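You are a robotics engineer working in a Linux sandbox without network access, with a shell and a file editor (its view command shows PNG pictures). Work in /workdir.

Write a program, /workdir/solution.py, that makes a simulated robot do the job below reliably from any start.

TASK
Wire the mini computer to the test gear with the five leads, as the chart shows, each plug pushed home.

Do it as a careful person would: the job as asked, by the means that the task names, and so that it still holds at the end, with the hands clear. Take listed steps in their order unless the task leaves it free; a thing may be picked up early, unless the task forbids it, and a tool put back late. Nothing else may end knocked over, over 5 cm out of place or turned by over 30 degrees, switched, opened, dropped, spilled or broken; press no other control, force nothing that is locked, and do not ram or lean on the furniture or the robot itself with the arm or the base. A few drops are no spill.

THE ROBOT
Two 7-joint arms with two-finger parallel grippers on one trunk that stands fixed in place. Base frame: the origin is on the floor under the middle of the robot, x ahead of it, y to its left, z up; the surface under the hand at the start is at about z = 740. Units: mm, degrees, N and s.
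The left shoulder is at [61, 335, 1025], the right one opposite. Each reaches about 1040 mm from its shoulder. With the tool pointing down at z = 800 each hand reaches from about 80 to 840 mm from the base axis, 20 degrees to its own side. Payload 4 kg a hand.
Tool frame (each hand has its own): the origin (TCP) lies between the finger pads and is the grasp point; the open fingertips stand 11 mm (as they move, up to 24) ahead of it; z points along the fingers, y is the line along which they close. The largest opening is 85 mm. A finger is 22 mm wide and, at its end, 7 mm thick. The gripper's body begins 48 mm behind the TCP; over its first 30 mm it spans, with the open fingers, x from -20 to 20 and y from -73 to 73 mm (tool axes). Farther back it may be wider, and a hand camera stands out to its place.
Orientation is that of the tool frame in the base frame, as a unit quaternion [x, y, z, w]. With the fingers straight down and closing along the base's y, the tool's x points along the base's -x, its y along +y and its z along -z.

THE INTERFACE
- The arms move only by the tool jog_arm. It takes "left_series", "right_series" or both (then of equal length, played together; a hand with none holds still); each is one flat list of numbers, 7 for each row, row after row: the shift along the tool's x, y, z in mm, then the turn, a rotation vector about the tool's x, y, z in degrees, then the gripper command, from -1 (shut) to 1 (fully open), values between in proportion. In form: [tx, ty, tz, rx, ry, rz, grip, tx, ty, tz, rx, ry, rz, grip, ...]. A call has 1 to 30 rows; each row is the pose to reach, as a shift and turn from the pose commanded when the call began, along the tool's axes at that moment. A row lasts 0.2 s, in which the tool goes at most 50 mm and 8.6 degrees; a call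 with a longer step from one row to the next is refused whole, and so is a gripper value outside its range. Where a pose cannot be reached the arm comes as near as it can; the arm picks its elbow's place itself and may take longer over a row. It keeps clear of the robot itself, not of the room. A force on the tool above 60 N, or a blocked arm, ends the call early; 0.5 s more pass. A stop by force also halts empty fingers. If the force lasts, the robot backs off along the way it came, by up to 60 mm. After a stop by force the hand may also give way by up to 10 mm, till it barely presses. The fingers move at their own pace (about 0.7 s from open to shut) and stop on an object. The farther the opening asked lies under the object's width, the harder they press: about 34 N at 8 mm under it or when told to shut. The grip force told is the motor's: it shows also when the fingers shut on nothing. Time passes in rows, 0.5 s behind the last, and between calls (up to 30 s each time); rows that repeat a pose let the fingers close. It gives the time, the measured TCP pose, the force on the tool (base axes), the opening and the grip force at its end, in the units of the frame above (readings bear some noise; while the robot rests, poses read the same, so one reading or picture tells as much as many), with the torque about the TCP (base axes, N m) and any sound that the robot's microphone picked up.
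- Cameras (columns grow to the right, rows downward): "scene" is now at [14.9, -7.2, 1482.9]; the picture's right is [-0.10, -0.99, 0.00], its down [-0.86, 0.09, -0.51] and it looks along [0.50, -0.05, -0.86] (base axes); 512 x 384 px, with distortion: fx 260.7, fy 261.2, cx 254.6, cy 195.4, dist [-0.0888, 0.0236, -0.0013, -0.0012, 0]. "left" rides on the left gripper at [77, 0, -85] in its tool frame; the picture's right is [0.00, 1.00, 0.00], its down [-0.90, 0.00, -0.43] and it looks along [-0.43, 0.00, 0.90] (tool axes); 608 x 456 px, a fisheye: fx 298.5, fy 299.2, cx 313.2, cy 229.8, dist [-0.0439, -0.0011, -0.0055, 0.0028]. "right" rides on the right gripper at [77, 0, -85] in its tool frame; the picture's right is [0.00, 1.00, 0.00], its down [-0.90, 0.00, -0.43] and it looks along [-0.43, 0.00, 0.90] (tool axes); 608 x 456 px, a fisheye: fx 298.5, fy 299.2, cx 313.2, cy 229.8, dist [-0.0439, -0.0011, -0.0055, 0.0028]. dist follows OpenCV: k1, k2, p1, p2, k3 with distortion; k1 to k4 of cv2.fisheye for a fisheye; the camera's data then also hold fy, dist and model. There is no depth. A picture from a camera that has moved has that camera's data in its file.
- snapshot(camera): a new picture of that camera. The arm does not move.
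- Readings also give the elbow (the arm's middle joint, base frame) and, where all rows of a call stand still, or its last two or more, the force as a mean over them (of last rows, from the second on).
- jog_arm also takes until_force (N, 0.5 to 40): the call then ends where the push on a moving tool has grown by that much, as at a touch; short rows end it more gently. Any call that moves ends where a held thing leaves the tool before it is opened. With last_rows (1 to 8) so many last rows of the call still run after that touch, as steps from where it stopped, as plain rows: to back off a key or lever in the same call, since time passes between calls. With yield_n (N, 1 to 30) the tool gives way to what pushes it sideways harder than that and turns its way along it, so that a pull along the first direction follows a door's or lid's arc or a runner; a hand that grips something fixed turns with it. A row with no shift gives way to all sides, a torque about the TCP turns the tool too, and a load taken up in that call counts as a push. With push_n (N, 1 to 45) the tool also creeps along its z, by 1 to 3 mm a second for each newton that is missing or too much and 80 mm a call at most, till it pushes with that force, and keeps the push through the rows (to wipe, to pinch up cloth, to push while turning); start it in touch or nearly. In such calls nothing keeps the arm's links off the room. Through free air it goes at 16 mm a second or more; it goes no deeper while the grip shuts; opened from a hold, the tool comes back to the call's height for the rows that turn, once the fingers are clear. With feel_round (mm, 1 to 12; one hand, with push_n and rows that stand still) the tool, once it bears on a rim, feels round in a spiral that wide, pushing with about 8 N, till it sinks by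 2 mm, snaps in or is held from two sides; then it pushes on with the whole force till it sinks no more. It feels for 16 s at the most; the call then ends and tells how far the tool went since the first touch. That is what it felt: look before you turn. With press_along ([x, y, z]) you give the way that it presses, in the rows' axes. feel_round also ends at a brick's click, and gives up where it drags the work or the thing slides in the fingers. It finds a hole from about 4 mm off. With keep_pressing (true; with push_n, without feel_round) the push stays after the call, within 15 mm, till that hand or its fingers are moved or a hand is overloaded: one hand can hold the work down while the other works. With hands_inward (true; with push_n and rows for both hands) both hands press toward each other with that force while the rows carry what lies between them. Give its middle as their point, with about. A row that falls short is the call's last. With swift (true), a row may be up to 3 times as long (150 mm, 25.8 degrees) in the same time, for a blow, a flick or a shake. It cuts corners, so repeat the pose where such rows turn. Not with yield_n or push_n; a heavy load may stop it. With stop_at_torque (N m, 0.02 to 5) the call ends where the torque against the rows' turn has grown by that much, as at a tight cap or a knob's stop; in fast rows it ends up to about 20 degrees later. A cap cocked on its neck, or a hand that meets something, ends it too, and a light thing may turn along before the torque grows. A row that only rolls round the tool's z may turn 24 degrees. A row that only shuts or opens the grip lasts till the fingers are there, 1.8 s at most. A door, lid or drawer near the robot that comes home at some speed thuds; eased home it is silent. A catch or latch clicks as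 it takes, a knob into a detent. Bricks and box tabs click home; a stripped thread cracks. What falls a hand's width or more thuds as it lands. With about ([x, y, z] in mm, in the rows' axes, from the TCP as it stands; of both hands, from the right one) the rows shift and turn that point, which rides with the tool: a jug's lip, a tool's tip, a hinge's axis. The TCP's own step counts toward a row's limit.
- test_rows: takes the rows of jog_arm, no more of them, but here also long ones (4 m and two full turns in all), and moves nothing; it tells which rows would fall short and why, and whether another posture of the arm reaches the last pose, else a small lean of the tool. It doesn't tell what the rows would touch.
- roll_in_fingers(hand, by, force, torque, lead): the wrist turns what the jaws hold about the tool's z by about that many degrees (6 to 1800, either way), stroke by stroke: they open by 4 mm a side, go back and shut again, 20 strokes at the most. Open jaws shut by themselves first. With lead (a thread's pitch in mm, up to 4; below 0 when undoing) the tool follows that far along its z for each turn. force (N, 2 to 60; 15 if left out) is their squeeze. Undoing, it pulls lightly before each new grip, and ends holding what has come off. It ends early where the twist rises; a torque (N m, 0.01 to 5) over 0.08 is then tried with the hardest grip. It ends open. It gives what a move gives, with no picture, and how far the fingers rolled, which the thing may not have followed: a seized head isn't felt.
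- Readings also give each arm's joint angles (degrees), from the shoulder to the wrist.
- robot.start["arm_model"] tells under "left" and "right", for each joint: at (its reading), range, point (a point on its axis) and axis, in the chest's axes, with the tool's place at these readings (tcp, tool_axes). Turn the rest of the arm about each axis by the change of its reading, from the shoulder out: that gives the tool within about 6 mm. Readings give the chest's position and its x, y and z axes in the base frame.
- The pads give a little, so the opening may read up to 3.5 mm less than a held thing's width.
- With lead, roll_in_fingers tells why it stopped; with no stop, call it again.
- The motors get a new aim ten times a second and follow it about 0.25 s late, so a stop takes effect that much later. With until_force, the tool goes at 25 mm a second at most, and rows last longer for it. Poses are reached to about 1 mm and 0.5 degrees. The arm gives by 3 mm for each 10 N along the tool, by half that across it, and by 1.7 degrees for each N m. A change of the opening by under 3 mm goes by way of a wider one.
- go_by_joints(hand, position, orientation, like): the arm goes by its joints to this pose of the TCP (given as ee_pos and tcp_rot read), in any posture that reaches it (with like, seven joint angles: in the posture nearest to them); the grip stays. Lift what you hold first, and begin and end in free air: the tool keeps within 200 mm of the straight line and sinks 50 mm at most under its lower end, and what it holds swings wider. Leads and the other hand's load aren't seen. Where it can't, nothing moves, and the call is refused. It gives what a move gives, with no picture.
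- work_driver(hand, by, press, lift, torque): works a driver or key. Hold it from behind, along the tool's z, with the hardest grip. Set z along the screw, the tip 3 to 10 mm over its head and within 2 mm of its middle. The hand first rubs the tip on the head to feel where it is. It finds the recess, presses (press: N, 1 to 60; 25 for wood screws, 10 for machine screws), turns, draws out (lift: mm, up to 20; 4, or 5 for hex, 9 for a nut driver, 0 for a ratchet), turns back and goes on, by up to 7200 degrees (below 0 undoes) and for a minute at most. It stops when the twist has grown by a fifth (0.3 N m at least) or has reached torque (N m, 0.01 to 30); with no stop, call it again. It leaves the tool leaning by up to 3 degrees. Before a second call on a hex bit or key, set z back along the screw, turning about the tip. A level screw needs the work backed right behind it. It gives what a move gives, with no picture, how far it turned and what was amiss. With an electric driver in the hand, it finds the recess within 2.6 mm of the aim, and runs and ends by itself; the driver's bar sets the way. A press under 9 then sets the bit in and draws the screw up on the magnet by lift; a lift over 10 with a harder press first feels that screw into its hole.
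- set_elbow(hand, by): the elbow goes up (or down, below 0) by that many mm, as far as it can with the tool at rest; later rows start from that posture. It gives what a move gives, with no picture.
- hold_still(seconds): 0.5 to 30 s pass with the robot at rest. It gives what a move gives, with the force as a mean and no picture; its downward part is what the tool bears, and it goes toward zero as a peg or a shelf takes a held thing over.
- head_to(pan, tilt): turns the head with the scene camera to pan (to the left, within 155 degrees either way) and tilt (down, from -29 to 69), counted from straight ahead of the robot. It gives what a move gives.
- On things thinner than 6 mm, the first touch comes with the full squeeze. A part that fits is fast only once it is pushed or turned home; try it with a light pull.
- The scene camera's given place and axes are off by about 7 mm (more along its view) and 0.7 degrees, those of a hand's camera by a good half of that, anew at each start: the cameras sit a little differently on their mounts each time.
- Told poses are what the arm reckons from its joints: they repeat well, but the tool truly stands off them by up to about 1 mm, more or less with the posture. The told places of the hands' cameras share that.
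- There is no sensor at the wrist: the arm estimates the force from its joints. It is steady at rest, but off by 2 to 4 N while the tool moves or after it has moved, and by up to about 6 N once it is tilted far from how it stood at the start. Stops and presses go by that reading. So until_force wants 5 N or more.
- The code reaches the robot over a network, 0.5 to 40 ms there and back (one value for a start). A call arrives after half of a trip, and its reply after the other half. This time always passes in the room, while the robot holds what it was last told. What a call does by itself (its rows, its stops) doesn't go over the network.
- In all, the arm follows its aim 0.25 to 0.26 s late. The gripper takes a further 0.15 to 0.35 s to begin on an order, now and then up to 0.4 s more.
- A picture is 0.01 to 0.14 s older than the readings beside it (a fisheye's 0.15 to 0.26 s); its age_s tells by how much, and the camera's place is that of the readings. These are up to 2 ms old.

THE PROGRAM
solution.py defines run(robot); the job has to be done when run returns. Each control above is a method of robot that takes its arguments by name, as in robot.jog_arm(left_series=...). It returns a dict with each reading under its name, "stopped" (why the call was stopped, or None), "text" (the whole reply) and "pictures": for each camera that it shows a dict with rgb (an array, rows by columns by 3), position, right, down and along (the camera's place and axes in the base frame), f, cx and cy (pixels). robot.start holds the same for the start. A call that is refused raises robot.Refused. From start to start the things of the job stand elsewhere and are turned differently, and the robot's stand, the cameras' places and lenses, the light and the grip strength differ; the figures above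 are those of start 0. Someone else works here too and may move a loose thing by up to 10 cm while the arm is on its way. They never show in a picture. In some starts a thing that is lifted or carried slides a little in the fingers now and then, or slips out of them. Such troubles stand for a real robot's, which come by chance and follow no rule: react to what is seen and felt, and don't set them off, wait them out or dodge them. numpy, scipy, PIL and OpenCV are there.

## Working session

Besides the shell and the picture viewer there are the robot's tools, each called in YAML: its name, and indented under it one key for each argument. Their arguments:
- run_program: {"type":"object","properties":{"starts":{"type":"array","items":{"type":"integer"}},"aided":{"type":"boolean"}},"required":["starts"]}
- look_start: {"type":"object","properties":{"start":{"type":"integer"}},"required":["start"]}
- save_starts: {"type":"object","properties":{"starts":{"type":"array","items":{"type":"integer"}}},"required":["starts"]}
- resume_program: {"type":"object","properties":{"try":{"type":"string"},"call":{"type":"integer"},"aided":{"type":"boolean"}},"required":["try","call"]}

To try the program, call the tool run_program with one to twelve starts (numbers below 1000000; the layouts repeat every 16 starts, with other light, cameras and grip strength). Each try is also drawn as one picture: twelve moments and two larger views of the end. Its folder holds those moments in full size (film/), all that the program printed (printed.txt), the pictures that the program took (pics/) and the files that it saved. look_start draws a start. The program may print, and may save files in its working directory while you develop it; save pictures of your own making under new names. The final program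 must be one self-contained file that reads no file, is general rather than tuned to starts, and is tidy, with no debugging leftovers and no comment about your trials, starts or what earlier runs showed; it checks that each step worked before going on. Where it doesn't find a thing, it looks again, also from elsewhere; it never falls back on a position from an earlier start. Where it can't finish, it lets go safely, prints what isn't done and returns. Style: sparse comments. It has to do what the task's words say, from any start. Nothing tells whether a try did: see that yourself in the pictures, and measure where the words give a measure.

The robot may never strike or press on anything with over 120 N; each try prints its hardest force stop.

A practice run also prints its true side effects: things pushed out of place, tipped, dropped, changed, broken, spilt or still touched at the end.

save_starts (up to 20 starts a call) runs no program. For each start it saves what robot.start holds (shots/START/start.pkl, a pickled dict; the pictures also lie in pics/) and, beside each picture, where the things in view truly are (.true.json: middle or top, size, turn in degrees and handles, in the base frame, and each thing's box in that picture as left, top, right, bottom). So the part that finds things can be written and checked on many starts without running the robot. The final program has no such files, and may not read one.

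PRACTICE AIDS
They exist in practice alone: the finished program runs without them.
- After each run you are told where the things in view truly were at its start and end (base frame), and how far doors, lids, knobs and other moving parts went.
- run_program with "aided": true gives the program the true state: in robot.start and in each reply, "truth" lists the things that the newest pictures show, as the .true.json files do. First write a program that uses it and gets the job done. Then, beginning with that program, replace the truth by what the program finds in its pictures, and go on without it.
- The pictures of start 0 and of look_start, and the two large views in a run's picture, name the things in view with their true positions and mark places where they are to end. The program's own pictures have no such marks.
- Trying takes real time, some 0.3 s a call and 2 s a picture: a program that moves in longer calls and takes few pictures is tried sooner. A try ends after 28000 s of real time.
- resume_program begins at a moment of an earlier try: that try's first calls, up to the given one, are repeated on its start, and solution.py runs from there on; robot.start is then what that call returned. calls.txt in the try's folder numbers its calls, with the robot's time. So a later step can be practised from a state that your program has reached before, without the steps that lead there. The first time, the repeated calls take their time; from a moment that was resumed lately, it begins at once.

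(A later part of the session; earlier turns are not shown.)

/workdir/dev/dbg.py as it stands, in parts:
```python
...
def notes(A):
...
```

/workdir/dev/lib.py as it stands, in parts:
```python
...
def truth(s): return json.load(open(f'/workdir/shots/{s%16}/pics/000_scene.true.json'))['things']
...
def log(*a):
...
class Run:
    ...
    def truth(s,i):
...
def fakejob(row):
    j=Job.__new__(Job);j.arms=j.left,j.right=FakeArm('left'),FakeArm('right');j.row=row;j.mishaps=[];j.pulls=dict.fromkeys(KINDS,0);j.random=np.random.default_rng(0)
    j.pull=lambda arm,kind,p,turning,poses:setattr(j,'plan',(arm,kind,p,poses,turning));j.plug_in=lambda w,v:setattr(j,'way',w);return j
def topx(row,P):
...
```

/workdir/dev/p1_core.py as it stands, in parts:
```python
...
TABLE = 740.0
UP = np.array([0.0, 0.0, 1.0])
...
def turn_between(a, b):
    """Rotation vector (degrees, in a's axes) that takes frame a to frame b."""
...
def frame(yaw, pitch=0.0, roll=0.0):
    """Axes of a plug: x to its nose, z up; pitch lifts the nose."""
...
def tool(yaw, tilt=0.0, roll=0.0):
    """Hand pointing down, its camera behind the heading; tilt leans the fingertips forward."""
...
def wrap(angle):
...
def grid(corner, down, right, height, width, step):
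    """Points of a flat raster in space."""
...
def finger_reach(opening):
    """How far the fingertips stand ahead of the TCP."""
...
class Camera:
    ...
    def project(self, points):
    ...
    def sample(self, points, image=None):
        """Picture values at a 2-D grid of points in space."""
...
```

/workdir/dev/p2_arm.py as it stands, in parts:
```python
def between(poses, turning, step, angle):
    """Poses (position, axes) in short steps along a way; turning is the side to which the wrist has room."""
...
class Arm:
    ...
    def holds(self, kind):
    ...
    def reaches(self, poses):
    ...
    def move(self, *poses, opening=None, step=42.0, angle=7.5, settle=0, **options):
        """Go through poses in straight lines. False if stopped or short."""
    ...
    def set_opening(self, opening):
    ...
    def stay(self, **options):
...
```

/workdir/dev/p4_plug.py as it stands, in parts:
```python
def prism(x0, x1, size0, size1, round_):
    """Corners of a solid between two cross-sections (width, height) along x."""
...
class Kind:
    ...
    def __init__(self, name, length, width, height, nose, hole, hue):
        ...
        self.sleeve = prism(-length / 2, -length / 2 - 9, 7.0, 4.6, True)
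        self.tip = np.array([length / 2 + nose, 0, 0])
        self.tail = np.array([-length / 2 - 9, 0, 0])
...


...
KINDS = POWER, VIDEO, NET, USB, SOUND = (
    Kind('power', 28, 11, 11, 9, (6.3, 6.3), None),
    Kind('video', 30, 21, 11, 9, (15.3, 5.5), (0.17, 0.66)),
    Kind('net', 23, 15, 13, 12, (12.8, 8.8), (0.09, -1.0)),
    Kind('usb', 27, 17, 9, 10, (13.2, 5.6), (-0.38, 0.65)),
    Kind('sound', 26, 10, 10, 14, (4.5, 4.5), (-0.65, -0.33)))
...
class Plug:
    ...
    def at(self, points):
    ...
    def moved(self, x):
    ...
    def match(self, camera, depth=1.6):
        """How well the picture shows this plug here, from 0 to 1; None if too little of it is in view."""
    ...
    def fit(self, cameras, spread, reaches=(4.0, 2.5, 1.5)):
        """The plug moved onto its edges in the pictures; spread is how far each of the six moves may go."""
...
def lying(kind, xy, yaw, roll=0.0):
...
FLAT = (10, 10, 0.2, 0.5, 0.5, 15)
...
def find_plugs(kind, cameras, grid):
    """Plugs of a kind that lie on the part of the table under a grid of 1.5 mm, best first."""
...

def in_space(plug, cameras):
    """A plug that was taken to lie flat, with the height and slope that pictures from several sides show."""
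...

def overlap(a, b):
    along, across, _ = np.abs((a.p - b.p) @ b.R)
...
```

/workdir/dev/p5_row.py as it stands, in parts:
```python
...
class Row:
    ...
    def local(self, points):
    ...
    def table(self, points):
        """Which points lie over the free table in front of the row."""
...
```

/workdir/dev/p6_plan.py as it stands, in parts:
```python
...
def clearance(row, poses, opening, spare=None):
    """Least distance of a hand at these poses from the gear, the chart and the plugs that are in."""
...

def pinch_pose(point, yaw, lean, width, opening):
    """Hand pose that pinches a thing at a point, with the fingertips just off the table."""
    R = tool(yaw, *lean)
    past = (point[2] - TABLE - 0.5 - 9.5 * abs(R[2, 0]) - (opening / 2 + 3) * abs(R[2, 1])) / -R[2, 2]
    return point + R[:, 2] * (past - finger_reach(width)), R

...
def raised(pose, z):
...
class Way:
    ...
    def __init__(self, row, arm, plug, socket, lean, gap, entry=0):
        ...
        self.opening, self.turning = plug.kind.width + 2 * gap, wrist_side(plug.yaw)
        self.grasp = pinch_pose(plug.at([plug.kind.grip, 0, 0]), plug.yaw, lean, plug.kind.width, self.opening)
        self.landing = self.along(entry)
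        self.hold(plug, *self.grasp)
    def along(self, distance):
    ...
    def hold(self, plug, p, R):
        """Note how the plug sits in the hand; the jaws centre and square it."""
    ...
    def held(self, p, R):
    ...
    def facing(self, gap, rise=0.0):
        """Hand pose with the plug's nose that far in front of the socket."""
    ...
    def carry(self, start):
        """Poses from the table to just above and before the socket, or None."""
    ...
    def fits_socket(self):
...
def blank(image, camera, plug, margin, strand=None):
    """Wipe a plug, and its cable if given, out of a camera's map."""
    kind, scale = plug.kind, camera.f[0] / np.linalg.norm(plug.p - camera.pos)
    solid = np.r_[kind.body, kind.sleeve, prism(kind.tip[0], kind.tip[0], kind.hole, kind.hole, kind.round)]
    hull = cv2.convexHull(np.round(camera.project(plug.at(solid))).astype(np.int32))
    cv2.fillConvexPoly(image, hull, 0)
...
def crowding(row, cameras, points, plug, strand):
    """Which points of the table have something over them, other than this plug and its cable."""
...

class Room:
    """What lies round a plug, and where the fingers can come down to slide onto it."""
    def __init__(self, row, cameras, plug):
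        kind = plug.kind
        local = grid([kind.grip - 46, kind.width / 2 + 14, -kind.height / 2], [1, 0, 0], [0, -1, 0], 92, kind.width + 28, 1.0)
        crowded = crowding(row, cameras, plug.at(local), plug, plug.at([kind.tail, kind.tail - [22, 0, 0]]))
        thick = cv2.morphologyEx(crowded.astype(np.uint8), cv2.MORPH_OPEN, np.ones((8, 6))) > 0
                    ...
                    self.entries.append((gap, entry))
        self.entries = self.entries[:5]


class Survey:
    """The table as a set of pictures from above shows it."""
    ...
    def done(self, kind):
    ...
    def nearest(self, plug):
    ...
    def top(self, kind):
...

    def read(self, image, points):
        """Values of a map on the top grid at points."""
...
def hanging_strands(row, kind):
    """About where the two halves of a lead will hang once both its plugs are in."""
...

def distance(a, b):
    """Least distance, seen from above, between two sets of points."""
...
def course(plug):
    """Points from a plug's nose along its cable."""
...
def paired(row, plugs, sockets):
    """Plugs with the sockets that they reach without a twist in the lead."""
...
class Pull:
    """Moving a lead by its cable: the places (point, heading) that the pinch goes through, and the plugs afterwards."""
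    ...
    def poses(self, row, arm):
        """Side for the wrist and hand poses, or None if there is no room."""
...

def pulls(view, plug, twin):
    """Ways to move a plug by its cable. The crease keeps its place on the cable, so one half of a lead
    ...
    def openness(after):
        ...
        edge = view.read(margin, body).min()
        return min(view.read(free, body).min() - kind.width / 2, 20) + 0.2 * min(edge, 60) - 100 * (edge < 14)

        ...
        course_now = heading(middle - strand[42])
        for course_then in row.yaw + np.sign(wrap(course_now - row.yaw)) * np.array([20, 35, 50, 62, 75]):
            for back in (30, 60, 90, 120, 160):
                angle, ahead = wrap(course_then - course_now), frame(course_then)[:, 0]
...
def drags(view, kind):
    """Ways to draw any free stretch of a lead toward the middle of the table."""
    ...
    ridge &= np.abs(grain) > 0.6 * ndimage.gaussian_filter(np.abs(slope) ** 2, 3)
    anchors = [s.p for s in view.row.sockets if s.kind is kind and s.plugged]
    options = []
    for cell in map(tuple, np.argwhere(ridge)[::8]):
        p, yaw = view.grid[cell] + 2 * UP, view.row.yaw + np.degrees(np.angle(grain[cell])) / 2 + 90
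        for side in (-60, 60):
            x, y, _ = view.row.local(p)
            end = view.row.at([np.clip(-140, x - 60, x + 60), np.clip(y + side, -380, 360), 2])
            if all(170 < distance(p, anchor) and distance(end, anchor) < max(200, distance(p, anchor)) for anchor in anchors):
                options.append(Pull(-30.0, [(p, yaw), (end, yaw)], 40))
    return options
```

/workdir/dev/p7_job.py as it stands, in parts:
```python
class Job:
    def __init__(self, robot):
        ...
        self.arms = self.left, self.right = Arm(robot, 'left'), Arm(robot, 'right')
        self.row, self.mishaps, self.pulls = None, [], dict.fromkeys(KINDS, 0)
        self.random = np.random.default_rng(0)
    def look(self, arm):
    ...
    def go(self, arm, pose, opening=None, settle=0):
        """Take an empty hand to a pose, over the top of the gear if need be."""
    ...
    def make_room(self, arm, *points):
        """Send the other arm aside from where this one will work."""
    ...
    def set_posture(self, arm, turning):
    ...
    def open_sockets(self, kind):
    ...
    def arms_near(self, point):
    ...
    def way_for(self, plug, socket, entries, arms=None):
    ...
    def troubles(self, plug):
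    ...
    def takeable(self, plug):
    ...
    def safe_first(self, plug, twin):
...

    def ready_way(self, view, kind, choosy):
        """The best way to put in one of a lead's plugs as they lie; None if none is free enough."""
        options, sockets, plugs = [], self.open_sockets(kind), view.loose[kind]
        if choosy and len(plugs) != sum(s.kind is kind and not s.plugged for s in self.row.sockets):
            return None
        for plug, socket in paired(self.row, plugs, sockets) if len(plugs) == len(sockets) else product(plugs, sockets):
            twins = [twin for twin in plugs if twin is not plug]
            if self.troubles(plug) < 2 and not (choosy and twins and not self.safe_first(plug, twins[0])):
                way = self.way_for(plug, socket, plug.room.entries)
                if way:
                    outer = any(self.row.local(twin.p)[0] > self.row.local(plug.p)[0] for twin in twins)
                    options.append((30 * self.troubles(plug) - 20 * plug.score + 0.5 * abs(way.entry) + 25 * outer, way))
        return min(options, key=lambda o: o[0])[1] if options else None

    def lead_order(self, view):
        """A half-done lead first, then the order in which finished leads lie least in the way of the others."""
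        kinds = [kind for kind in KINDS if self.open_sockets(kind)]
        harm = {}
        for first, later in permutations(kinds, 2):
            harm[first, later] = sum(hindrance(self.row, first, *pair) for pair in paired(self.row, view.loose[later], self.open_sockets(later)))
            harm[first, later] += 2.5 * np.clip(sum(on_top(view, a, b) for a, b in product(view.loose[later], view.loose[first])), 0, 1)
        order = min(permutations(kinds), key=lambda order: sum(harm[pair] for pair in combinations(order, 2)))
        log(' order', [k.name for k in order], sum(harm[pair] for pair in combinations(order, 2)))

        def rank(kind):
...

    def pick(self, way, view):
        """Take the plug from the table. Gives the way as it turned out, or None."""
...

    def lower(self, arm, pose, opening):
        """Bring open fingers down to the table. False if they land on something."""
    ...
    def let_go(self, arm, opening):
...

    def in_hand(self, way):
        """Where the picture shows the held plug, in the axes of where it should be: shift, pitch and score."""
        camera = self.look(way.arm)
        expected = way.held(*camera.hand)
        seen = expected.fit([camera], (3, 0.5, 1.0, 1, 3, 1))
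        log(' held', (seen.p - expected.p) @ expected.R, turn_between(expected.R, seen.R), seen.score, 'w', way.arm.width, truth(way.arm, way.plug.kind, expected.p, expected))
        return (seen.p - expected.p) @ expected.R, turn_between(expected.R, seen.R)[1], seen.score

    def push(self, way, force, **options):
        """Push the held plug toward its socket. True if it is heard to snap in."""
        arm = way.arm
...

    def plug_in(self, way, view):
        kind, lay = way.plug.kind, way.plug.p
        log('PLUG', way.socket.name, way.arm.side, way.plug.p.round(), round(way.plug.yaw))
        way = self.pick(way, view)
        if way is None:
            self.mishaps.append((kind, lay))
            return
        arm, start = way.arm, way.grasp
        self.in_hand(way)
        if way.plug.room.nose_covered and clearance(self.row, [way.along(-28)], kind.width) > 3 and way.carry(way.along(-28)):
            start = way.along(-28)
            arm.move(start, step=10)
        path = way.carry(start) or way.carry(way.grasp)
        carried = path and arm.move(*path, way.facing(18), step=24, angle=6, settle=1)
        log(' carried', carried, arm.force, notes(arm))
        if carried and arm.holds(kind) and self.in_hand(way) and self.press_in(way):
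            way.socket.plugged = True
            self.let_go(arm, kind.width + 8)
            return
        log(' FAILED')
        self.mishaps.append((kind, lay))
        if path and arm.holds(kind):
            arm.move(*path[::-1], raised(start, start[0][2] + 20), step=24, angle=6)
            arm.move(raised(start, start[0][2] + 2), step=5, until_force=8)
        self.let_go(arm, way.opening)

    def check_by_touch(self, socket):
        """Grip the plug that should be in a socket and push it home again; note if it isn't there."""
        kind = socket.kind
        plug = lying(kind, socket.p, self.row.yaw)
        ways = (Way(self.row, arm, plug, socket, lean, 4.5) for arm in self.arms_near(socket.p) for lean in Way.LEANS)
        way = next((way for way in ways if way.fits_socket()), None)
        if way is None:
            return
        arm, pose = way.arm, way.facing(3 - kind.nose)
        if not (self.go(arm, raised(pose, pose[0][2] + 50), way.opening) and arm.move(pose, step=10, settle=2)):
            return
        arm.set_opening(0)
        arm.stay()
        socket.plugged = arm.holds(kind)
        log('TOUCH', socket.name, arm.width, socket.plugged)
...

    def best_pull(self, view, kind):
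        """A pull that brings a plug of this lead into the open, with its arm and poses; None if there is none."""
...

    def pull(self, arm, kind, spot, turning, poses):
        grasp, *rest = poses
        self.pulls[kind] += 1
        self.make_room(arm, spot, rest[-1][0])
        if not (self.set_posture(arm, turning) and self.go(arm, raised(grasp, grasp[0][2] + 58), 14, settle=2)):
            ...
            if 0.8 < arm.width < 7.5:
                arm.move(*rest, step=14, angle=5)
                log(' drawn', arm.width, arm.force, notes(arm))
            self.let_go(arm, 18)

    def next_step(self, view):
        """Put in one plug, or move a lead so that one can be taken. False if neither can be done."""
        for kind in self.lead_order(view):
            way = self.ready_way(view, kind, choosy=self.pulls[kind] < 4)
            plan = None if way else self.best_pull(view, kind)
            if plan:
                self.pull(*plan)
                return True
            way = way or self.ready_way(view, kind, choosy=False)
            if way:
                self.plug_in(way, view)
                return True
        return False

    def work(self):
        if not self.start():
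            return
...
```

View /workdir/view/b.png

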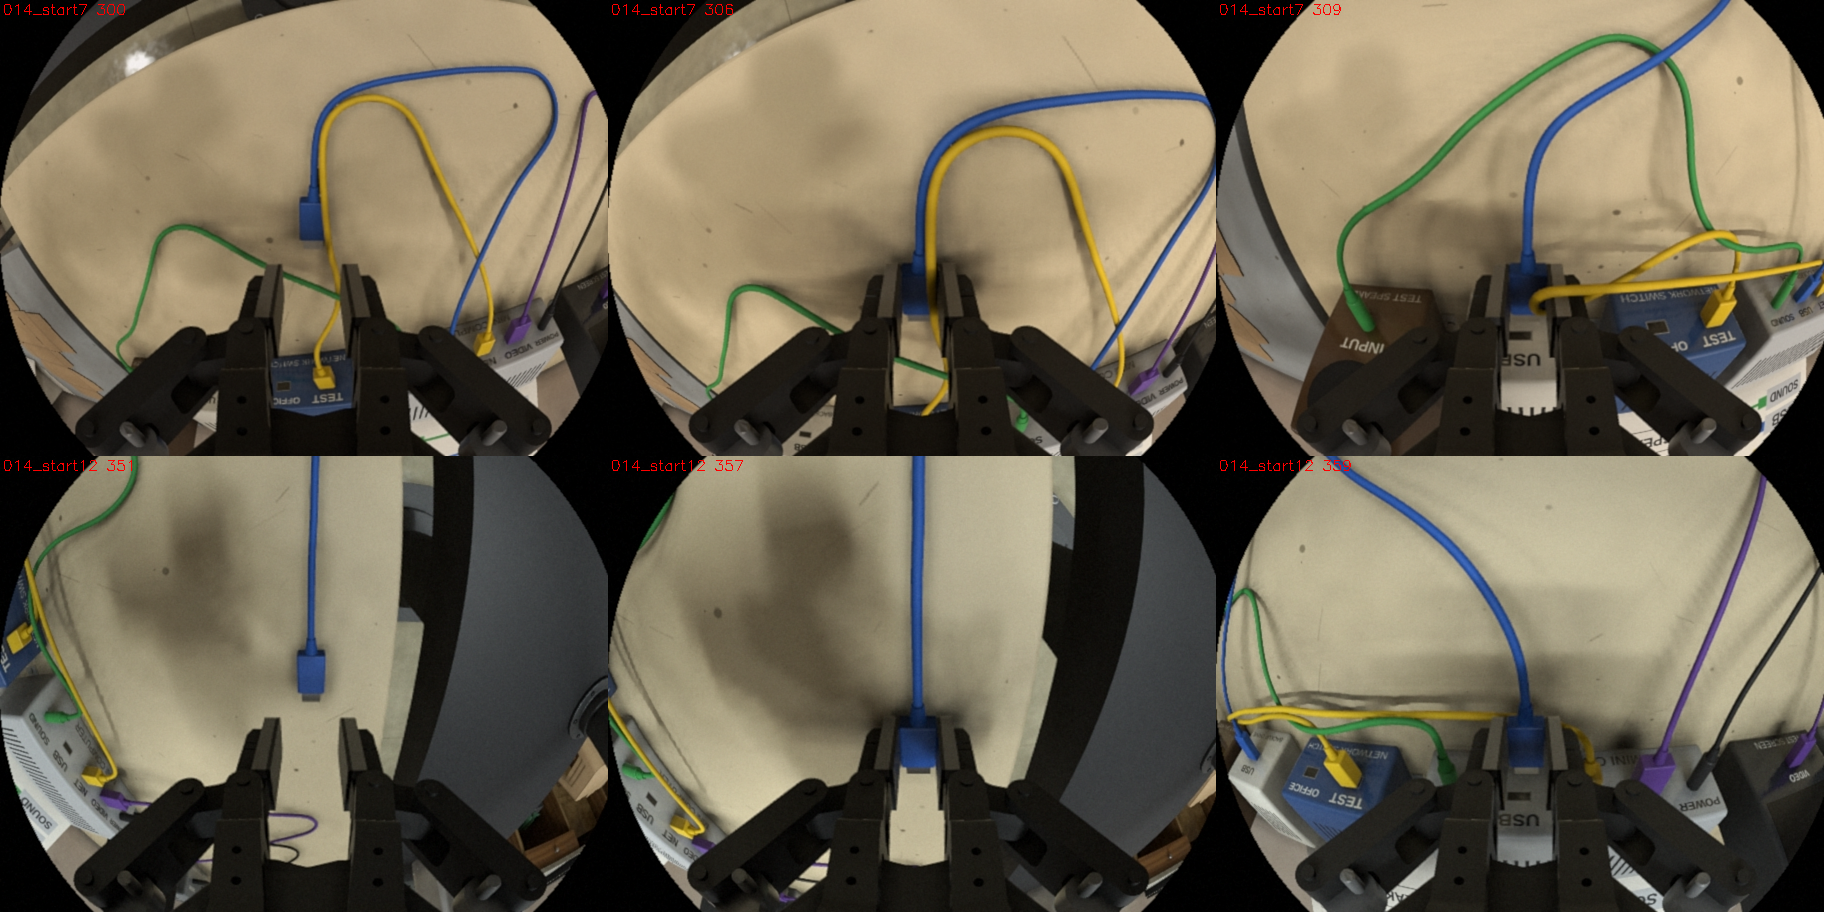

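```bash
cd /workdir/dev; mkdir -p bak14; cp p*.py bak14/; python3 - <<'E'
import re
def sub(f,a,b):
    s=open(f).read();assert s.count(a)==1,(f,a,s.count(a));open(f,'w').write(s.replace(a,b))
def swap(f,start,end,new):
    s=open(f).read();i=s.index(start);j=s.index(end,i+1) if end else len(s);open(f,'w').write(s[:i]+new+s[j:])
f='p4_plug.py'
sub(f,'''        self.tip = np.array''','''        self.solid = np.r_[self.body, self.sleeve, prism(length / 2 + nose, length / 2 + nose, hole, hole, self.round)]
        self.tip = np.array''')
swap(f,'def in_space','def overlap','''def with_slope(plug, cameras):
    """A plug that was taken to lie flat, at the slope that pictures from two sides show; its cable may prop it up."""
    ray, fits, scores = plug.p - cameras[0].pos, [], []
    for pitch, lift in ((0, 0), (0, 4), (8, 0), (-6, 0), (-11, 0), (-16, 0), (-22, 0), (-29, 0), (-37, 0)):
        guess = Plug(plug.kind, plug.p, frame(plug.yaw, pitch))
        guess.p += ray * (TABLE + lift - guess.at(plug.kind.solid)[:, 2].min()) / ray[2]
        fits.append(guess.fit(cameras, FLAT))
        scores.append(np.mean([fits[-1].match(c, 1.1) or 0 for c in cameras]))
    log(' slopes', (100 * np.array(scores)).round())
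    scores[0] += 0.03
    return fits[np.argmax(scores)] if max(scores) > 0.35 else plug


''')
f='p6_plan.py'
sub(f,'''def pinch_pose(point, yaw, lean, width, opening):
    """Hand pose that pinches a thing at a point, with the fingertips just off the table."""
    R = tool(yaw, *lean)
    past = (point[2] - TABLE - 0.5 - 9.5 * abs(R[2, 0]) - (opening / 2 + 3) * abs(R[2, 1])) / -R[2, 2]
    return point + R[:, 2] * (past - finger_reach(width)), R''','''def pinch_pose(point, yaw, lean, width, opening):
    """Hand pose that pinches a thing at a point, with the fingertips just off the table."""
    R = tool(yaw, *lean)
    past = (point[2] - TABLE - 0.5 - 9.5 * abs(R[2, 0]) - (opening / 2 + 3) * abs(R[2, 1])) / -R[2, 2]
    return point + R[:, 2] * (min(past, 7) - finger_reach(width)), R''')
sub(f,'''        self.grasp = pinch_pose(plug.at([plug.kind.grip, 0, 0]), plug.yaw, lean, plug.kind.width, self.opening)
''','''        lean = lean[0] + max(plug.pitch, -18) * (0.6 if plug.pitch < 0 else 1), lean[1]
        self.grasp = pinch_pose(plug.at([plug.kind.grip, 0, 0]), plug.yaw, lean, plug.kind.width, self.opening)
''')
sub(f,'''    kind, scale = plug.kind, camera.f[0] / np.linalg.norm(plug.p - camera.pos)
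    solid = np.r_[kind.body, kind.sleeve, prism(kind.tip[0], kind.tip[0], kind.hole, kind.hole, kind.round)]
    hull = cv2.convexHull(np.round(camera.project(plug.at(solid))).astype(np.int32))''','''    scale = camera.f[0] / np.linalg.norm(plug.p - camera.pos)
    hull = cv2.convexHull(np.round(camera.project(plug.at(plug.kind.solid))).astype(np.int32))''')
sub(f,'''class Room:''','''def burden(camera, plug, kinds):
    """The share of a plug's length on which a cable of one of these kinds lies."""
    kind, share = plug.kind, 0.0
    for other in kinds:
        side = kind.width / 2 + (-2 if other is POWER else 1)
        points = plug.at(grid([-kind.length / 2, side, kind.height / 2 + 1], [1, 0, 0], [0, -1, 0], kind.length, 2 * side, 1.0))
        if other is not kind:
            share = max(share, np.mean((camera.sample(points, camera.maps[other]) > 0.55).sum(1) > 1))
    return share


class Room:''')
sub(f,'''        local = grid([kind.grip - 46, kind.width / 2 + 14, -kind.height / 2], [1, 0, 0], [0, -1, 0], 92, kind.width + 28, 1.0)
        crowded = crowding(row, cameras, plug.at(local), plug,''','''        local = grid([kind.grip - 46, kind.width / 2 + 14, -kind.height / 2], [1, 0, 0], [0, -1, 0], 92, kind.width + 28, 1.0)
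        crowded = crowding(row, cameras, lying(kind, plug.p, plug.yaw).at(local), plug,''')
sub(f,'''        self.entries = self.entries[:5]
''','''        self.entries = self.entries[:5] if burden(cameras[0], plug, KINDS) < 0.5 else []
''')
sub(f,'''    def read(self, image, points):''','''    def encloses(self, kind, point):
        """Whether a point lies inside the loop of a finished lead."""
        a = np.radians(np.arange(0, 360, 12))
        rays = point + np.arange(0, 400, 1.5)[:, None] * np.c_[np.cos(a), np.sin(a), 0 * a][:, None]
        x, y, _ = np.moveaxis(self.row.local(rays), -1, 0)
        ends = [self.row.local(s.p)[1] for s in self.row.sockets if s.kind is kind]
        walled = (self.read(self.top(kind), rays) > 0.4) | ((np.abs(x + 20) < 20) & (y > min(ends) - 15) & (y < max(ends) + 15))
        return walled.any(1).mean() > 0.82

    def crossings(self, plug, socket):
        """The finished leads that a plug has to be carried over."""
        def spans(kind):
            return np.prod([self.row.local(s.p)[1] - self.row.local(socket.p)[1] for s in self.row.sockets if s.kind is kind]) < 0
        return {kind for kind in KINDS if self.done(kind) and self.encloses(kind, plug.p) != spans(kind)}

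    def read(self, image, points):''')
sub(f,'''def distance(a, b):''','''def loops(row, kinds):
    return [np.r_[a, b[::-1]][:, :2].astype(np.float32) for a, b in (hanging_strands(row, kind) for kind in kinds)]


def leeway(plugs, outlines):
    """How far plugs lie outside these outlines."""
    ends = [tuple(plug.at(end)[:2]) for plug in plugs for end in (plug.kind.tip, plug.kind.tail)]
    return min((-cv2.pointPolygonTest(outline, end, True) for outline in outlines for end in ends), default=99)


def distance(a, b):''')
sub(f,'def pulls(view, plug, twin):','def pulls(view, plug, twin, avoided):')
sub(f,'''        return min(view.read(free, body).min() - kind.width / 2, 20) + 0.2 * min(edge, 60) - 100 * (edge < 14)''','''        return (min(view.read(free, body).min() - kind.width / 2, 20) + 0.2 * min(edge, 60) - 100 * (edge < 14)
                + 0.6 * np.clip(leeway([after], avoided) - 60, -70, 0))''')
sub(f,'''np.array([20, 35, 50, 62, 75]):
            for back in (30, 60, 90, 120, 160):''','''np.array([20, 35, 50, 62, 75, 86, 97]):
            for back in (30, 45, 60, 75, 90, 120, 160):''')
swap(f,'''    anchors = [s.p for s in view.row.sockets if s.kind is kind and s.plugged]
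    options = []''',None,'''    anchors = [s.p for s in view.row.sockets if s.kind is kind and s.plugged]
    options = []
    for cell in map(tuple, np.argwhere(ridge)[::8]):
        p, yaw = view.grid[cell] + 2 * UP, view.row.yaw + np.degrees(np.angle(grain[cell])) / 2 + 90
        near_plug = any(distance(p, plug.strand[:24]) < 8 for plug in view.loose[kind])
        for side in (-60, 60):
            x, y, _ = view.row.local(p)
            end = view.row.at([np.clip(-160, x - 80, x + 80), np.clip(y + side, -380, 360), 2])
            if all((near_plug or distance(p, anchor) > 170) and distance(end, anchor) < max(200, distance(p, anchor)) for anchor in anchors):
                options.append(Pull(-20.0 if near_plug else -30.0, [(p, yaw), (end, yaw)], 40))
    return options
''')
f='p7_job.py'
swap(f,'    def ready_way','    def lead_order','''    def ready_way(self, view, kind, choosy):
        """The best way to put in one of a lead's plugs as they lie; None if none is free enough."""
        options, sockets, plugs = [], self.open_sockets(kind), view.loose[kind]
        if choosy and len(plugs) != sum(s.kind is kind and not s.plugged for s in self.row.sockets):
            return None
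        straight = paired(self.row, plugs, sockets)
        for plug, socket in product(plugs, sockets):
            crossed = view.crossings(plug, socket)
            cost = 30 * self.troubles(plug) - 20 * plug.score + 45 * len(crossed)
            if len(plugs) == len(sockets) == 2:
                twin = plugs[plugs[0] is plug]
                crossed_next = view.crossings(twin, sockets[sockets[0] is socket])
                # Carrying both ends over the same loop winds the lead round it, and the network lead is too stiff to twist.
                twisted = (plug, socket) not in straight
                if choosy and (crossed & crossed_next or (twisted and kind is NET) or not self.safe_first(plug, twin)):
                    continue
                cost += 20 * len(crossed_next) + 35 * twisted + 25 * (self.row.local(twin.p)[0] > self.row.local(plug.p)[0])
            way = self.way_for(plug, socket, plug.room.entries) if self.troubles(plug) < 2 else None
            if way:
                options.append((cost + 0.5 * abs(way.entry), way))
        log(' ways', [(round(c), w.socket.name, w.plug.p[:2].round().tolist()) for c, w in options])
        return min(options, key=lambda o: o[0])[1] if options else None

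''')
swap(f,'    def pick','    def lower','''    def look_closely(self, way, view):
        """The plug as pictures from over it and from beside it show it; None if it is no longer there."""
        arm, plug, cameras = way.arm, way.plug, []
        p, R = raised(way.grasp, TABLE + 80)
        sides = sorted(((p + side * R[:, 1] * [1, 1, 0], R) for side in (-75, 75)), key=lambda pose: self.row.local(pose[0])[0])
        sides = [pose for pose in sides if arm.reaches([pose]) and clearance(self.row, [pose], way.opening) > 10]
        for pose in sides[:1] + [(p, R)]:
            if not self.go(arm, pose, way.opening, settle=2):
                return None
            cameras.insert(0, self.look(arm))
        near = self.row.at(grid(self.row.local(plug.p) * [1, 1, 0] + [45, 45, 0], [-1, 0, 0], [0, -1, 0], 90, 90, Survey.STEP))
        found = [p for camera in cameras for p in find_plugs(plug.kind, [camera], near) if np.linalg.norm(p.p - plug.p) < 22]
        if not found:
            log(' gone', truth(arm, plug.kind))
            return None
        plug = with_slope(found[0], cameras) if sides else found[0]
        plug.room = Room(self.row, (cameras + view.nearest(plug))[:2], plug)
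        log(' close', plug.p, plug.yaw, plug.pitch, plug.score, plug.room.entries[:2], plug.room.nose_covered, truth(arm, plug.kind, plug.p))
        return plug

    def pick(self, way, view):
        """Take the plug from the table. Gives the way as it turned out, or None."""
        arm, kind = way.arm, way.plug.kind
        if not self.set_posture(arm, way.turning):
            return None
        self.make_room(arm, way.grasp[0], way.socket.p)
        for _ in range(2):
            before, plug = way.plug, self.look_closely(way, view)
            way = plug and self.way_for(plug, way.socket, plug.room.entries, [arm])
            if way is None or abs(wrap(plug.yaw - before.yaw)) > 60:
                return None
            if distance(plug.p, before.p) < 8 and abs(wrap(plug.yaw - before.yaw)) < 15:
                break
        if not self.lower(arm, way.landing, way.opening):
            return None
        if way.entry:
            arm.move(way.grasp, step=5, settle=1)
        way.hold(plug, arm.p, arm.R)
        for _ in range(2):
            arm.set_opening(0)
            arm.stay()
            log(' shut', way.lean, way.entry, arm.width - kind.width, way.held_p)
            if abs(arm.width - kind.width) > 1.2:
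                break
            slid, burdened = self.in_hand(way)
            if burdened:
                break
            if -4 < slid < 7:
                return way
            way.grasp = way.along(slid)
            if clearance(self.row, [way.grasp], way.opening) < 2:
                break
            arm.set_opening(way.opening)
            arm.move(way.grasp, step=4, settle=1)
        self.let_go(arm, way.opening)
        return None

''')
swap(f,'    def in_hand','    def push','''    def in_hand(self, way):
        """How far the held plug sits ahead of its place in the fingers, and whether another cable lies on it."""
        camera = self.look(way.arm)
        expected = way.held(*camera.hand)
        fits = [expected.moved([x, 0, 0, 0, 0, 0]).fit([camera], (3, 0.5, 0.3, 1, 1, 1), (3.0, 1.5)) for x in (0, -6, 6, -12, 12)]
        seen = max(fits, key=lambda plug: plug.score + 0.08 * (plug is fits[0]))
        log(' held', (seen.p - expected.p) @ expected.R, seen.score, burden(camera, seen, KINDS[1:]), 'w', way.arm.width, truth(way.arm, way.plug.kind, expected.p, expected))
        return (seen.p - expected.p) @ expected.R[:, 0] * (seen.score > 0.35), burden(camera, seen, KINDS[1:]) > 0.3

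''')
swap(f,'    def plug_in','    def check_by_touch','''    def plug_in(self, way, view):
        """Take a plug to its socket and push it home, or else lay it down again."""
        kind, lay = way.plug.kind, way.plug.p
        log('PLUG', way.socket.name, way.arm.side, way.plug.p.round(), round(way.plug.yaw))
        guard = self.guard(view, way.plug.strand, 8 + 4 * self.troubles(way.plug))
        way = self.pick(way, view)
        if way is None:
            self.mishaps.append((kind, lay))
            return
        arm, start = way.arm, way.grasp
        if way.plug.room.nose_covered and clearance(self.row, [way.along(-28)], kind.width) > 3 and way.carry(way.along(-28)):
            start = way.along(-28)
            arm.move(start, step=10)
        path = way.carry(start) or way.carry(way.grasp) or []
        carried = path and arm.move(*path, way.facing(18), step=24, angle=6, settle=1, **guard)
        log(' carried', carried, guard, arm.force, notes(arm))
        if carried and arm.holds(kind):
            slid, _ = self.in_hand(way)
            if abs(slid) > 4:
                way.held_p = way.held_p + slid * way.held_R[:, 0]
            if way.fits_socket() and self.press_in(way):
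                way.socket.plugged = True
                self.let_go(arm, kind.width + 8)
                return
            way.socket.misses += 1
        log(' FAILED')
        self.mishaps.append((kind, lay))
        if path and arm.holds(kind):
            steps = between([start, *path], arm.turning, 24, 6)
            reached = np.argmin([np.linalg.norm(p - arm.p) + np.linalg.norm(turn_between(R, arm.R)) for p, R in steps])
            arm.move(*steps[:reached][::-1], raised(start, start[0][2] + 20))
            arm.move(raised(start, start[0][2] + 2), step=5, until_force=8)
        self.let_go(arm, way.opening)

    def guard(self, view, points, force):
        """Options that end a move at a slight tug, where these points are close to a finished lead."""
        close = any(view.done(kind) and view.read(cv2.dilate(view.top(kind), np.ones((21, 21))), points).max() > 0.5 for kind in KINDS)
        return {'until_force': min(force, 20)} if close else {}

''')
swap(f,'    def best_pull','    def pull(','''    def best_pull(self, view, kind, earlier=()):
        """A pull that brings a plug of this lead into the open, or both of them clear of the loops that the earlier
        leads will make, with its arm and poses; None if there is none."""
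        plugs, avoided = view.loose[kind], loops(self.row, earlier)
        options = drags(view, kind)
        for plug in plugs:
            options += pulls(view, plug, next((twin for twin in plugs if twin is not plug), None), avoided)
        if earlier:
            options = [pull for pull in options if len(pull.plugs) == 2 and leeway(pull.plugs, avoided) > max(20, leeway(plugs, avoided) + 15)]
        noise = self.random.normal(0, 0.5 + 2 * self.pulls[kind], len(options))
        for k in np.argsort([-pull.worth for pull in options] - noise):
            pull = options[k]
            after = sorted(pull.plugs, key=lambda plug: -self.row.local(plug.p)[0])
            if len(after) == 1 and len(plugs) == 2:
                if not self.safe_first(after[0], max(plugs, key=lambda plug: distance(plug.strand, pull.places[0][0]))):
                    continue
            if pull.worth < -60 or (after and (self.row.local(after[0].p)[0] > -48 or not self.takeable(after[0]))):
                continue
            if any(k is kind and distance(spot, pull.places[0][0]) < 15 for k, spot in self.missed_pinches):
                continue
            for arm in self.arms_near(pull.places[0][0]):
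                plan = pull.poses(self.row, arm)
                if plan:
                    log('PULL', kind.name, arm.side, 'CLEAR' * len(earlier[:1]), pull.worth, pull.lift, pull.places[0][0][:2].round(), pull.places[-1][0][:2].round(), [(p.p[:2].round(), round(p.yaw)) for p in after])
                    anchored = any(s.plugged for s in self.row.sockets if s.kind is kind)
                    guard = {'until_force': 8} if anchored else self.guard(view, np.array([p for p, _ in pull.places]), 8)
                    return (arm, kind, pull.places[0][0], *plan, guard)
        return None

    def clearing_pull(self, view, order):
        """A pull that takes a later lead's plugs from where the first lead of the order will come to lie."""
        if len(self.open_sockets(order[0])) == 2:
            for n, kind in reversed(list(enumerate(order))[1:]):
                if len(view.loose[kind]) == 2 and self.pulls[kind] < 2 and leeway(view.loose[kind], loops(self.row, order[:1])) < 40:
                    plan = self.best_pull(view, kind, order[:n] + [k for k in KINDS if view.done(k)])
                    if plan:
                        return plan
        return None

''')
sub(f,'''    def pull(self, arm, kind, spot, turning, poses):
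        grasp, *rest = poses
        self.pulls[kind] += 1
''','''    def pull(self, arm, kind, spot, turning, poses, guard):
        grasp, *rest = poses
        self.pulls[kind] += 1
        self.missed_pinches.append((kind, spot))
''')
sub(f,'''                arm.move(*rest, step=14, angle=5)
                log(' drawn', arm.width, arm.force, notes(arm))''','''                self.missed_pinches.pop()
                ok = arm.move(*rest, step=14, angle=5, **guard)
                log(' drawn', ok, guard, arm.width, arm.force, notes(arm))''')
sub(f,'self.row, self.mishaps, self.pulls = None, [], dict.fromkeys(KINDS, 0)','self.row, self.mishaps, self.missed_pinches, self.pulls = None, [], [], dict.fromkeys(KINDS, 0)')
swap(f,'    def next_step','    def work','''    def next_step(self, view):
        """Put in one plug, or move a lead so that one can be taken. False if neither can be done."""
        order = self.lead_order(view)
        for n, kind in enumerate(order):
            way = self.ready_way(view, kind, choosy=self.pulls[kind] < 5)
            plan = self.clearing_pull(view, order[n:]) if way else self.best_pull(view, kind)
            if plan:
                self.pull(*plan)
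                return True
            way = way or self.ready_way(view, kind, choosy=False)
            if way:
                self.plug_in(way, view)
                return True
        return False

''')
sub('lib.py',"j.mishaps=[];","j.mishaps=[];j.missed_pinches=[];")
sub('lib.py',"lambda arm,kind,p,turning,poses:","lambda arm,kind,p,turning,poses,guard:")
E
python3 t31.py 014_start7:36,265,298 014_start12:57,307,326 014_start11:58,304 014_start6:36 014_start8:58 014_start13:79 014_start9:57 | cut -c1-220
```

```text
== 014_start7 36
 order ['net', 'video', 'power', 'sound', 'usb'] 5.18
 ways [(-11, 'network switch TEST', [406.0, 65.0])]
way ('network switch TEST', array([405.78,  65.34, 746.47]), 0, (10, 0)) None t 3.0 8.3
== 014_start7 265
 order ['usb'] 0
 ways [(91, 'backup drive USB', [245.0, -123.0]), (50, 'computer USB', [293.0, -97.0])]
way ('computer USB', array([292.58, -96.77, 744.44]), 8, (10, 0)) None t 0.9 1.4
== 014_start7 298
 order ['usb'] 0
 ways []
PULL usb right  21.08 52.0 [252.  -1.] [264.  -0.] [(array([ 285., -141.]), -82)]
way None 1 t 0.6 4.7
== 014_start12 57
 order ['video', 'power', 'net', 'sound', 'usb'] 10.35
 ways [(45, 'computer VIDEO', [321.0, 275.0]), (10, 'test screen VIDEO', [321.0, 275.0]), (-13, 'computer VIDEO', [365.0, 272.0]), (22, 'test screen VIDEO', [365.0, 272.0])]
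way ('computer VIDEO', array([364.72, 272.39, 745.47]), 0, (10, 0)) None t 4.9 5.7
== 014_start12 307
 order ['usb'] 0
PULL usb right  30.79 28.0 [ 307. -114.] [ 349. -117.] [(array([362., -55.]), 78)]
way None 1 t 1.3 7.1
== 014_start12 326
 order ['usb'] 0
 ways [(41, 'computer USB', [359.0, -54.0]), (100, 'backup drive USB', [258.0, -56.0])]
way ('computer USB', array([359.24, -53.74, 744.49]), 0, (10, 0)) None t 1.2 1.7
== 014_start11 58
 order ['power', 'net', 'video', 'sound', 'usb'] 4.35
 ways [(-19, 'computer POWER', [491.0, 220.0]), (16, 'bench supply MINI', [491.0, 220.0])]
way ('computer POWER', array([491.34, 220.31, 745.43]), 0, (10, 0)) None t 4.1 6.7
== 014_start11 304
 order ['usb'] 0
 ways [(39, 'computer USB', [384.0, -94.0]), (32, 'backup drive USB', [417.0, -151.0])]
way ('backup drive USB', array([ 416.95, -151.36,  744.48]), 0, (10, 0)) None t 1.1 1.6
== 014_start6 36
 order ['net', 'sound', 'power', 'video', 'usb'] 15.54
 ways [(-11, 'network switch TEST', [484.0, 54.0])]
way ('network switch TEST', array([483.92,  53.58, 746.52]), 0, (10, -13)) None t 4.4 7.6
== 014_start8 58
 order ['power', 'net', 'sound', 'usb', 'video'] 10.18
 ways [(-19, 'computer POWER', [468.0, 235.0]), (16, 'bench supply MINI', [468.0, 235.0])]
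PULL video right CLEAR 12.55 45 [ 285. -116.] [ 400. -207.] [(array([392.,   3.]), 97), (array([354.,  24.]), 97)]
way None 1 t 4.4 7.3
== 014_start13 79
 order ['video', 'power', 'net', 'sound', 'usb'] 2.46
 ways [(45, 'computer VIDEO', [251.0, 218.0]), (10, 'test screen VIDEO', [251.0, 218.0])]
way ('test screen VIDEO', array([250.71, 218.23, 745.42]), 0, (15, 0)) None t 4.0 4.6
== 014_start9 57
 order ['video', 'power', 'net', 'sound', 'usb'] 7.38
 ways [(-16, 'computer VIDEO', [296.0, 222.0]), (19, 'test screen VIDEO', [296.0, 222.0]), (44, 'computer VIDEO', [252.0, 221.0]), (9, 'test screen VIDEO', [252.0, 221.0])]
way ('computer VIDEO', array([295.9 , 222.04, 745.39]), 0, (10, 0)) None t 4.1 4.4
```

View /workdir/view/a.png

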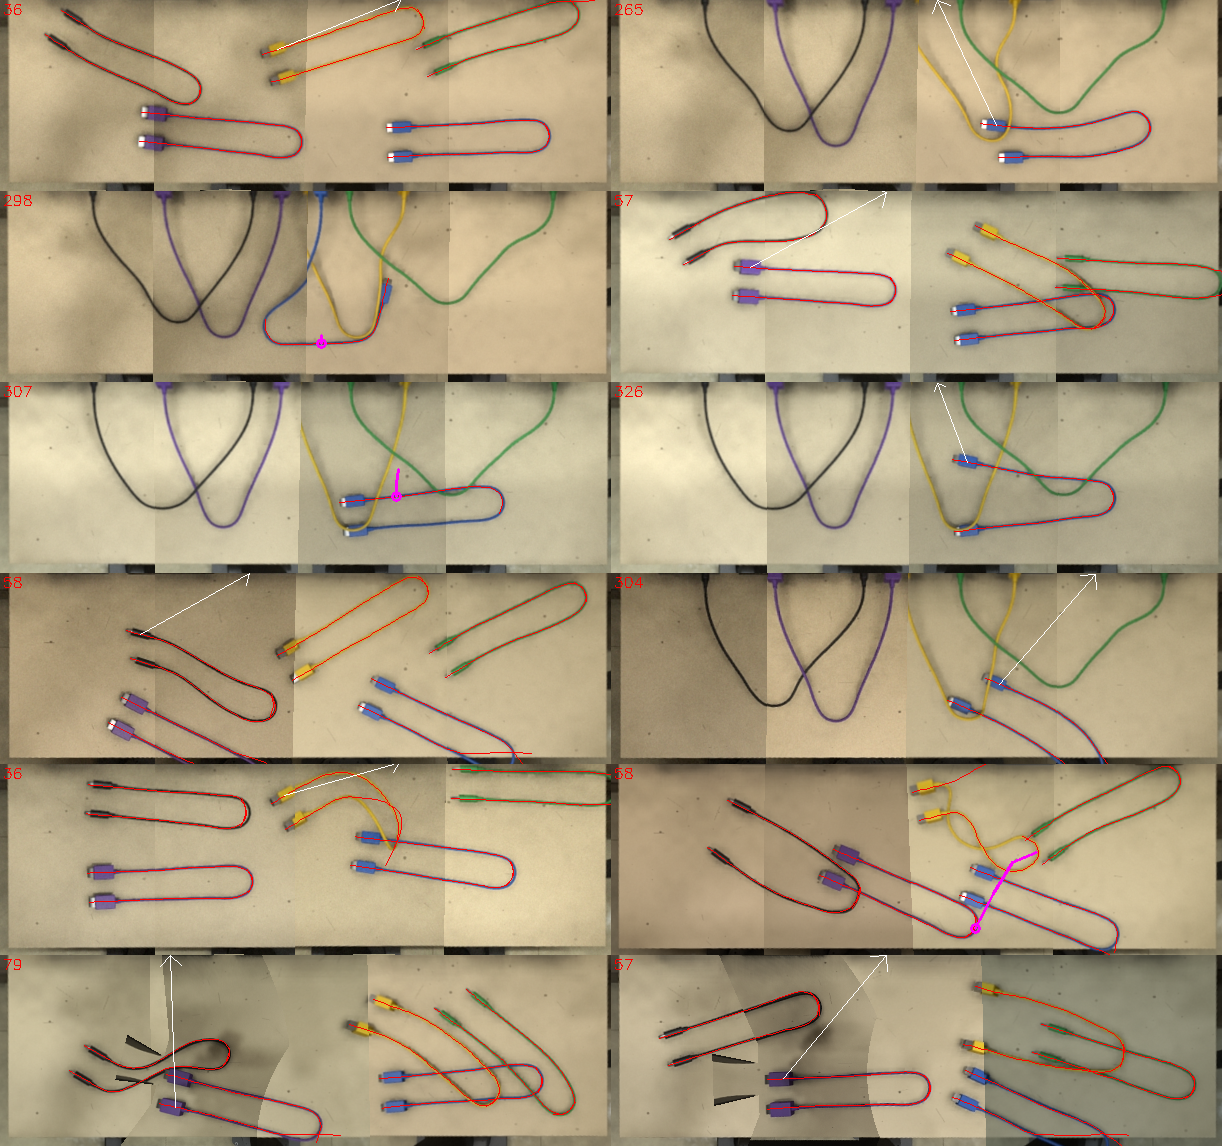

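```bash
cd /workdir/dev; cat > ed.py <<'E'
def sub(f,a,b):
    s=open(f).read();assert s.count(a)==1,(f,a,s.count(a));open(f,'w').write(s.replace(a,b))
def swap(f,start,end,new):
    s=open(f).read();i=s.index(start);j=s.index(end,i+1) if end else len(s);open(f,'w').write(s[:i]+new+s[j:])
E
python3 - <<'E'
from ed import *
f='p7_job.py'
sub(f,'''            options = [pull for pull in options if len(pull.plugs) == 2 and leeway(pull.plugs, avoided) > max(20, leeway(plugs, avoided) + 15)]
''','''            others = np.concatenate([course(plug) for k in earlier for plug in view.loose[k]])
            options = [pull for pull in options if len(pull.plugs) == 2 and leeway(pull.plugs, avoided) > max(20, leeway(plugs, avoided) + 12)
                       and all(distance(np.linspace(plug.p, pull.places[-1][0], 30), others) > 12 for plug in pull.plugs)]
            log(' clearing', kind.name, leeway(plugs, avoided), len(options), max([p.worth for p in options], default=0))
''')
sub(f,"loops(self.row, order[:1])) < 40","loops(self.row, order[:1])) < 45")
E
for s in 7 12 11 6 13 9 15 2 14; do echo -n "$s: "; ./ev.sh 014_start$s | grep -E 'PLUG (network|computer NET|computer SOUND|test speaker)' | head -4 | awk '{printf $1" "$4" "}'; echo; done
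```

```text
7: 36 switch 59 NET 218 speaker 242 SOUND 
12: 194 switch 217 NET 240 speaker 283 SOUND 
11: 104 switch 127 NET 197 speaker 221 SOUND 
6: 36 switch 59 NET 96 NET 136 NET 
13: 187 switch 215 NET 239 speaker 264 SOUND 
9: 150 switch 173 NET 196 speaker 220 SOUND 
15: 73 speaker 100 SOUND 230 switch 254 NET 
2: 171 switch 194 NET 217 speaker 261 SOUND 
14: 36 switch 61 NET 200 speaker 225 SOUND 
```

```bash
cd /workdir/dev; python3 t31.py 014_start7:36 014_start12:194,240 014_start11:104,197 014_start13:187,239 014_start9:150,196 014_start15:73 014_start2:171 014_start14:36 | grep -v '^ ways\|^way' | cut -c1-220
```

```text
== 014_start7 36
 order ['net', 'video', 'power', 'sound', 'usb'] 5.18
 clearing usb 30.23 285 -84.35
 clearing sound 23.85 539 29.41
== 014_start12 194
 order ['net', 'sound', 'usb'] 6.0
 clearing usb -6.12 40 -93.02
== 014_start12 240
 order ['sound', 'usb'] 1.0
== 014_start11 104
 order ['net', 'video', 'sound', 'usb'] 3.74
 clearing usb -4.22 195 -6.57
PULL usb right CLEAR -6.57 45 [ 319. -335.] [ 378. -392.] [(array([ 404., -189.]), 86), (array([ 364., -170.]), 86)]
== 014_start11 197
 order ['sound', 'usb'] 0.0
== 014_start13 187
 order ['net', 'sound', 'usb'] 1.48
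 clearing usb 16.52 206 -95.12
== 014_start13 239
 order ['sound', 'usb'] 1.0
 clearing usb -0.81 171 -9.82
PULL usb left CLEAR -9.82 45 [ 256. -293.] [ 222. -316.] [(array([ 296., -137.]), 75), (array([ 273., -112.]), 75)]
== 014_start9 150
 order ['net', 'sound', 'usb'] 5.0
 clearing usb -21.08 131 4.28
PULL usb right CLEAR 4.28 45 [ 222. -247.] [ 265. -329.] [(array([ 287., -144.]), 86), (array([ 247., -126.]), 86)]
== 014_start9 196
 order ['sound', 'usb'] 0.0
== 014_start15 73
 order ['sound', 'usb', 'net', 'video', 'power'] 9.41
== 014_start2 171
 order ['net', 'sound', 'usb'] 5.0
 clearing usb -3.28 30 -84.84
== 014_start14 36
 order ['net', 'power', 'video', 'sound', 'usb'] 10.67
 clearing usb 20.86 240 -89.22
 clearing sound 10.35 784 28.67
PULL sound right CLEAR 28.67 45 [ 502. -279.] [ 341. -303.] [(array([ 504., -136.]), 50), (array([ 461., -131.]), 50)]
```

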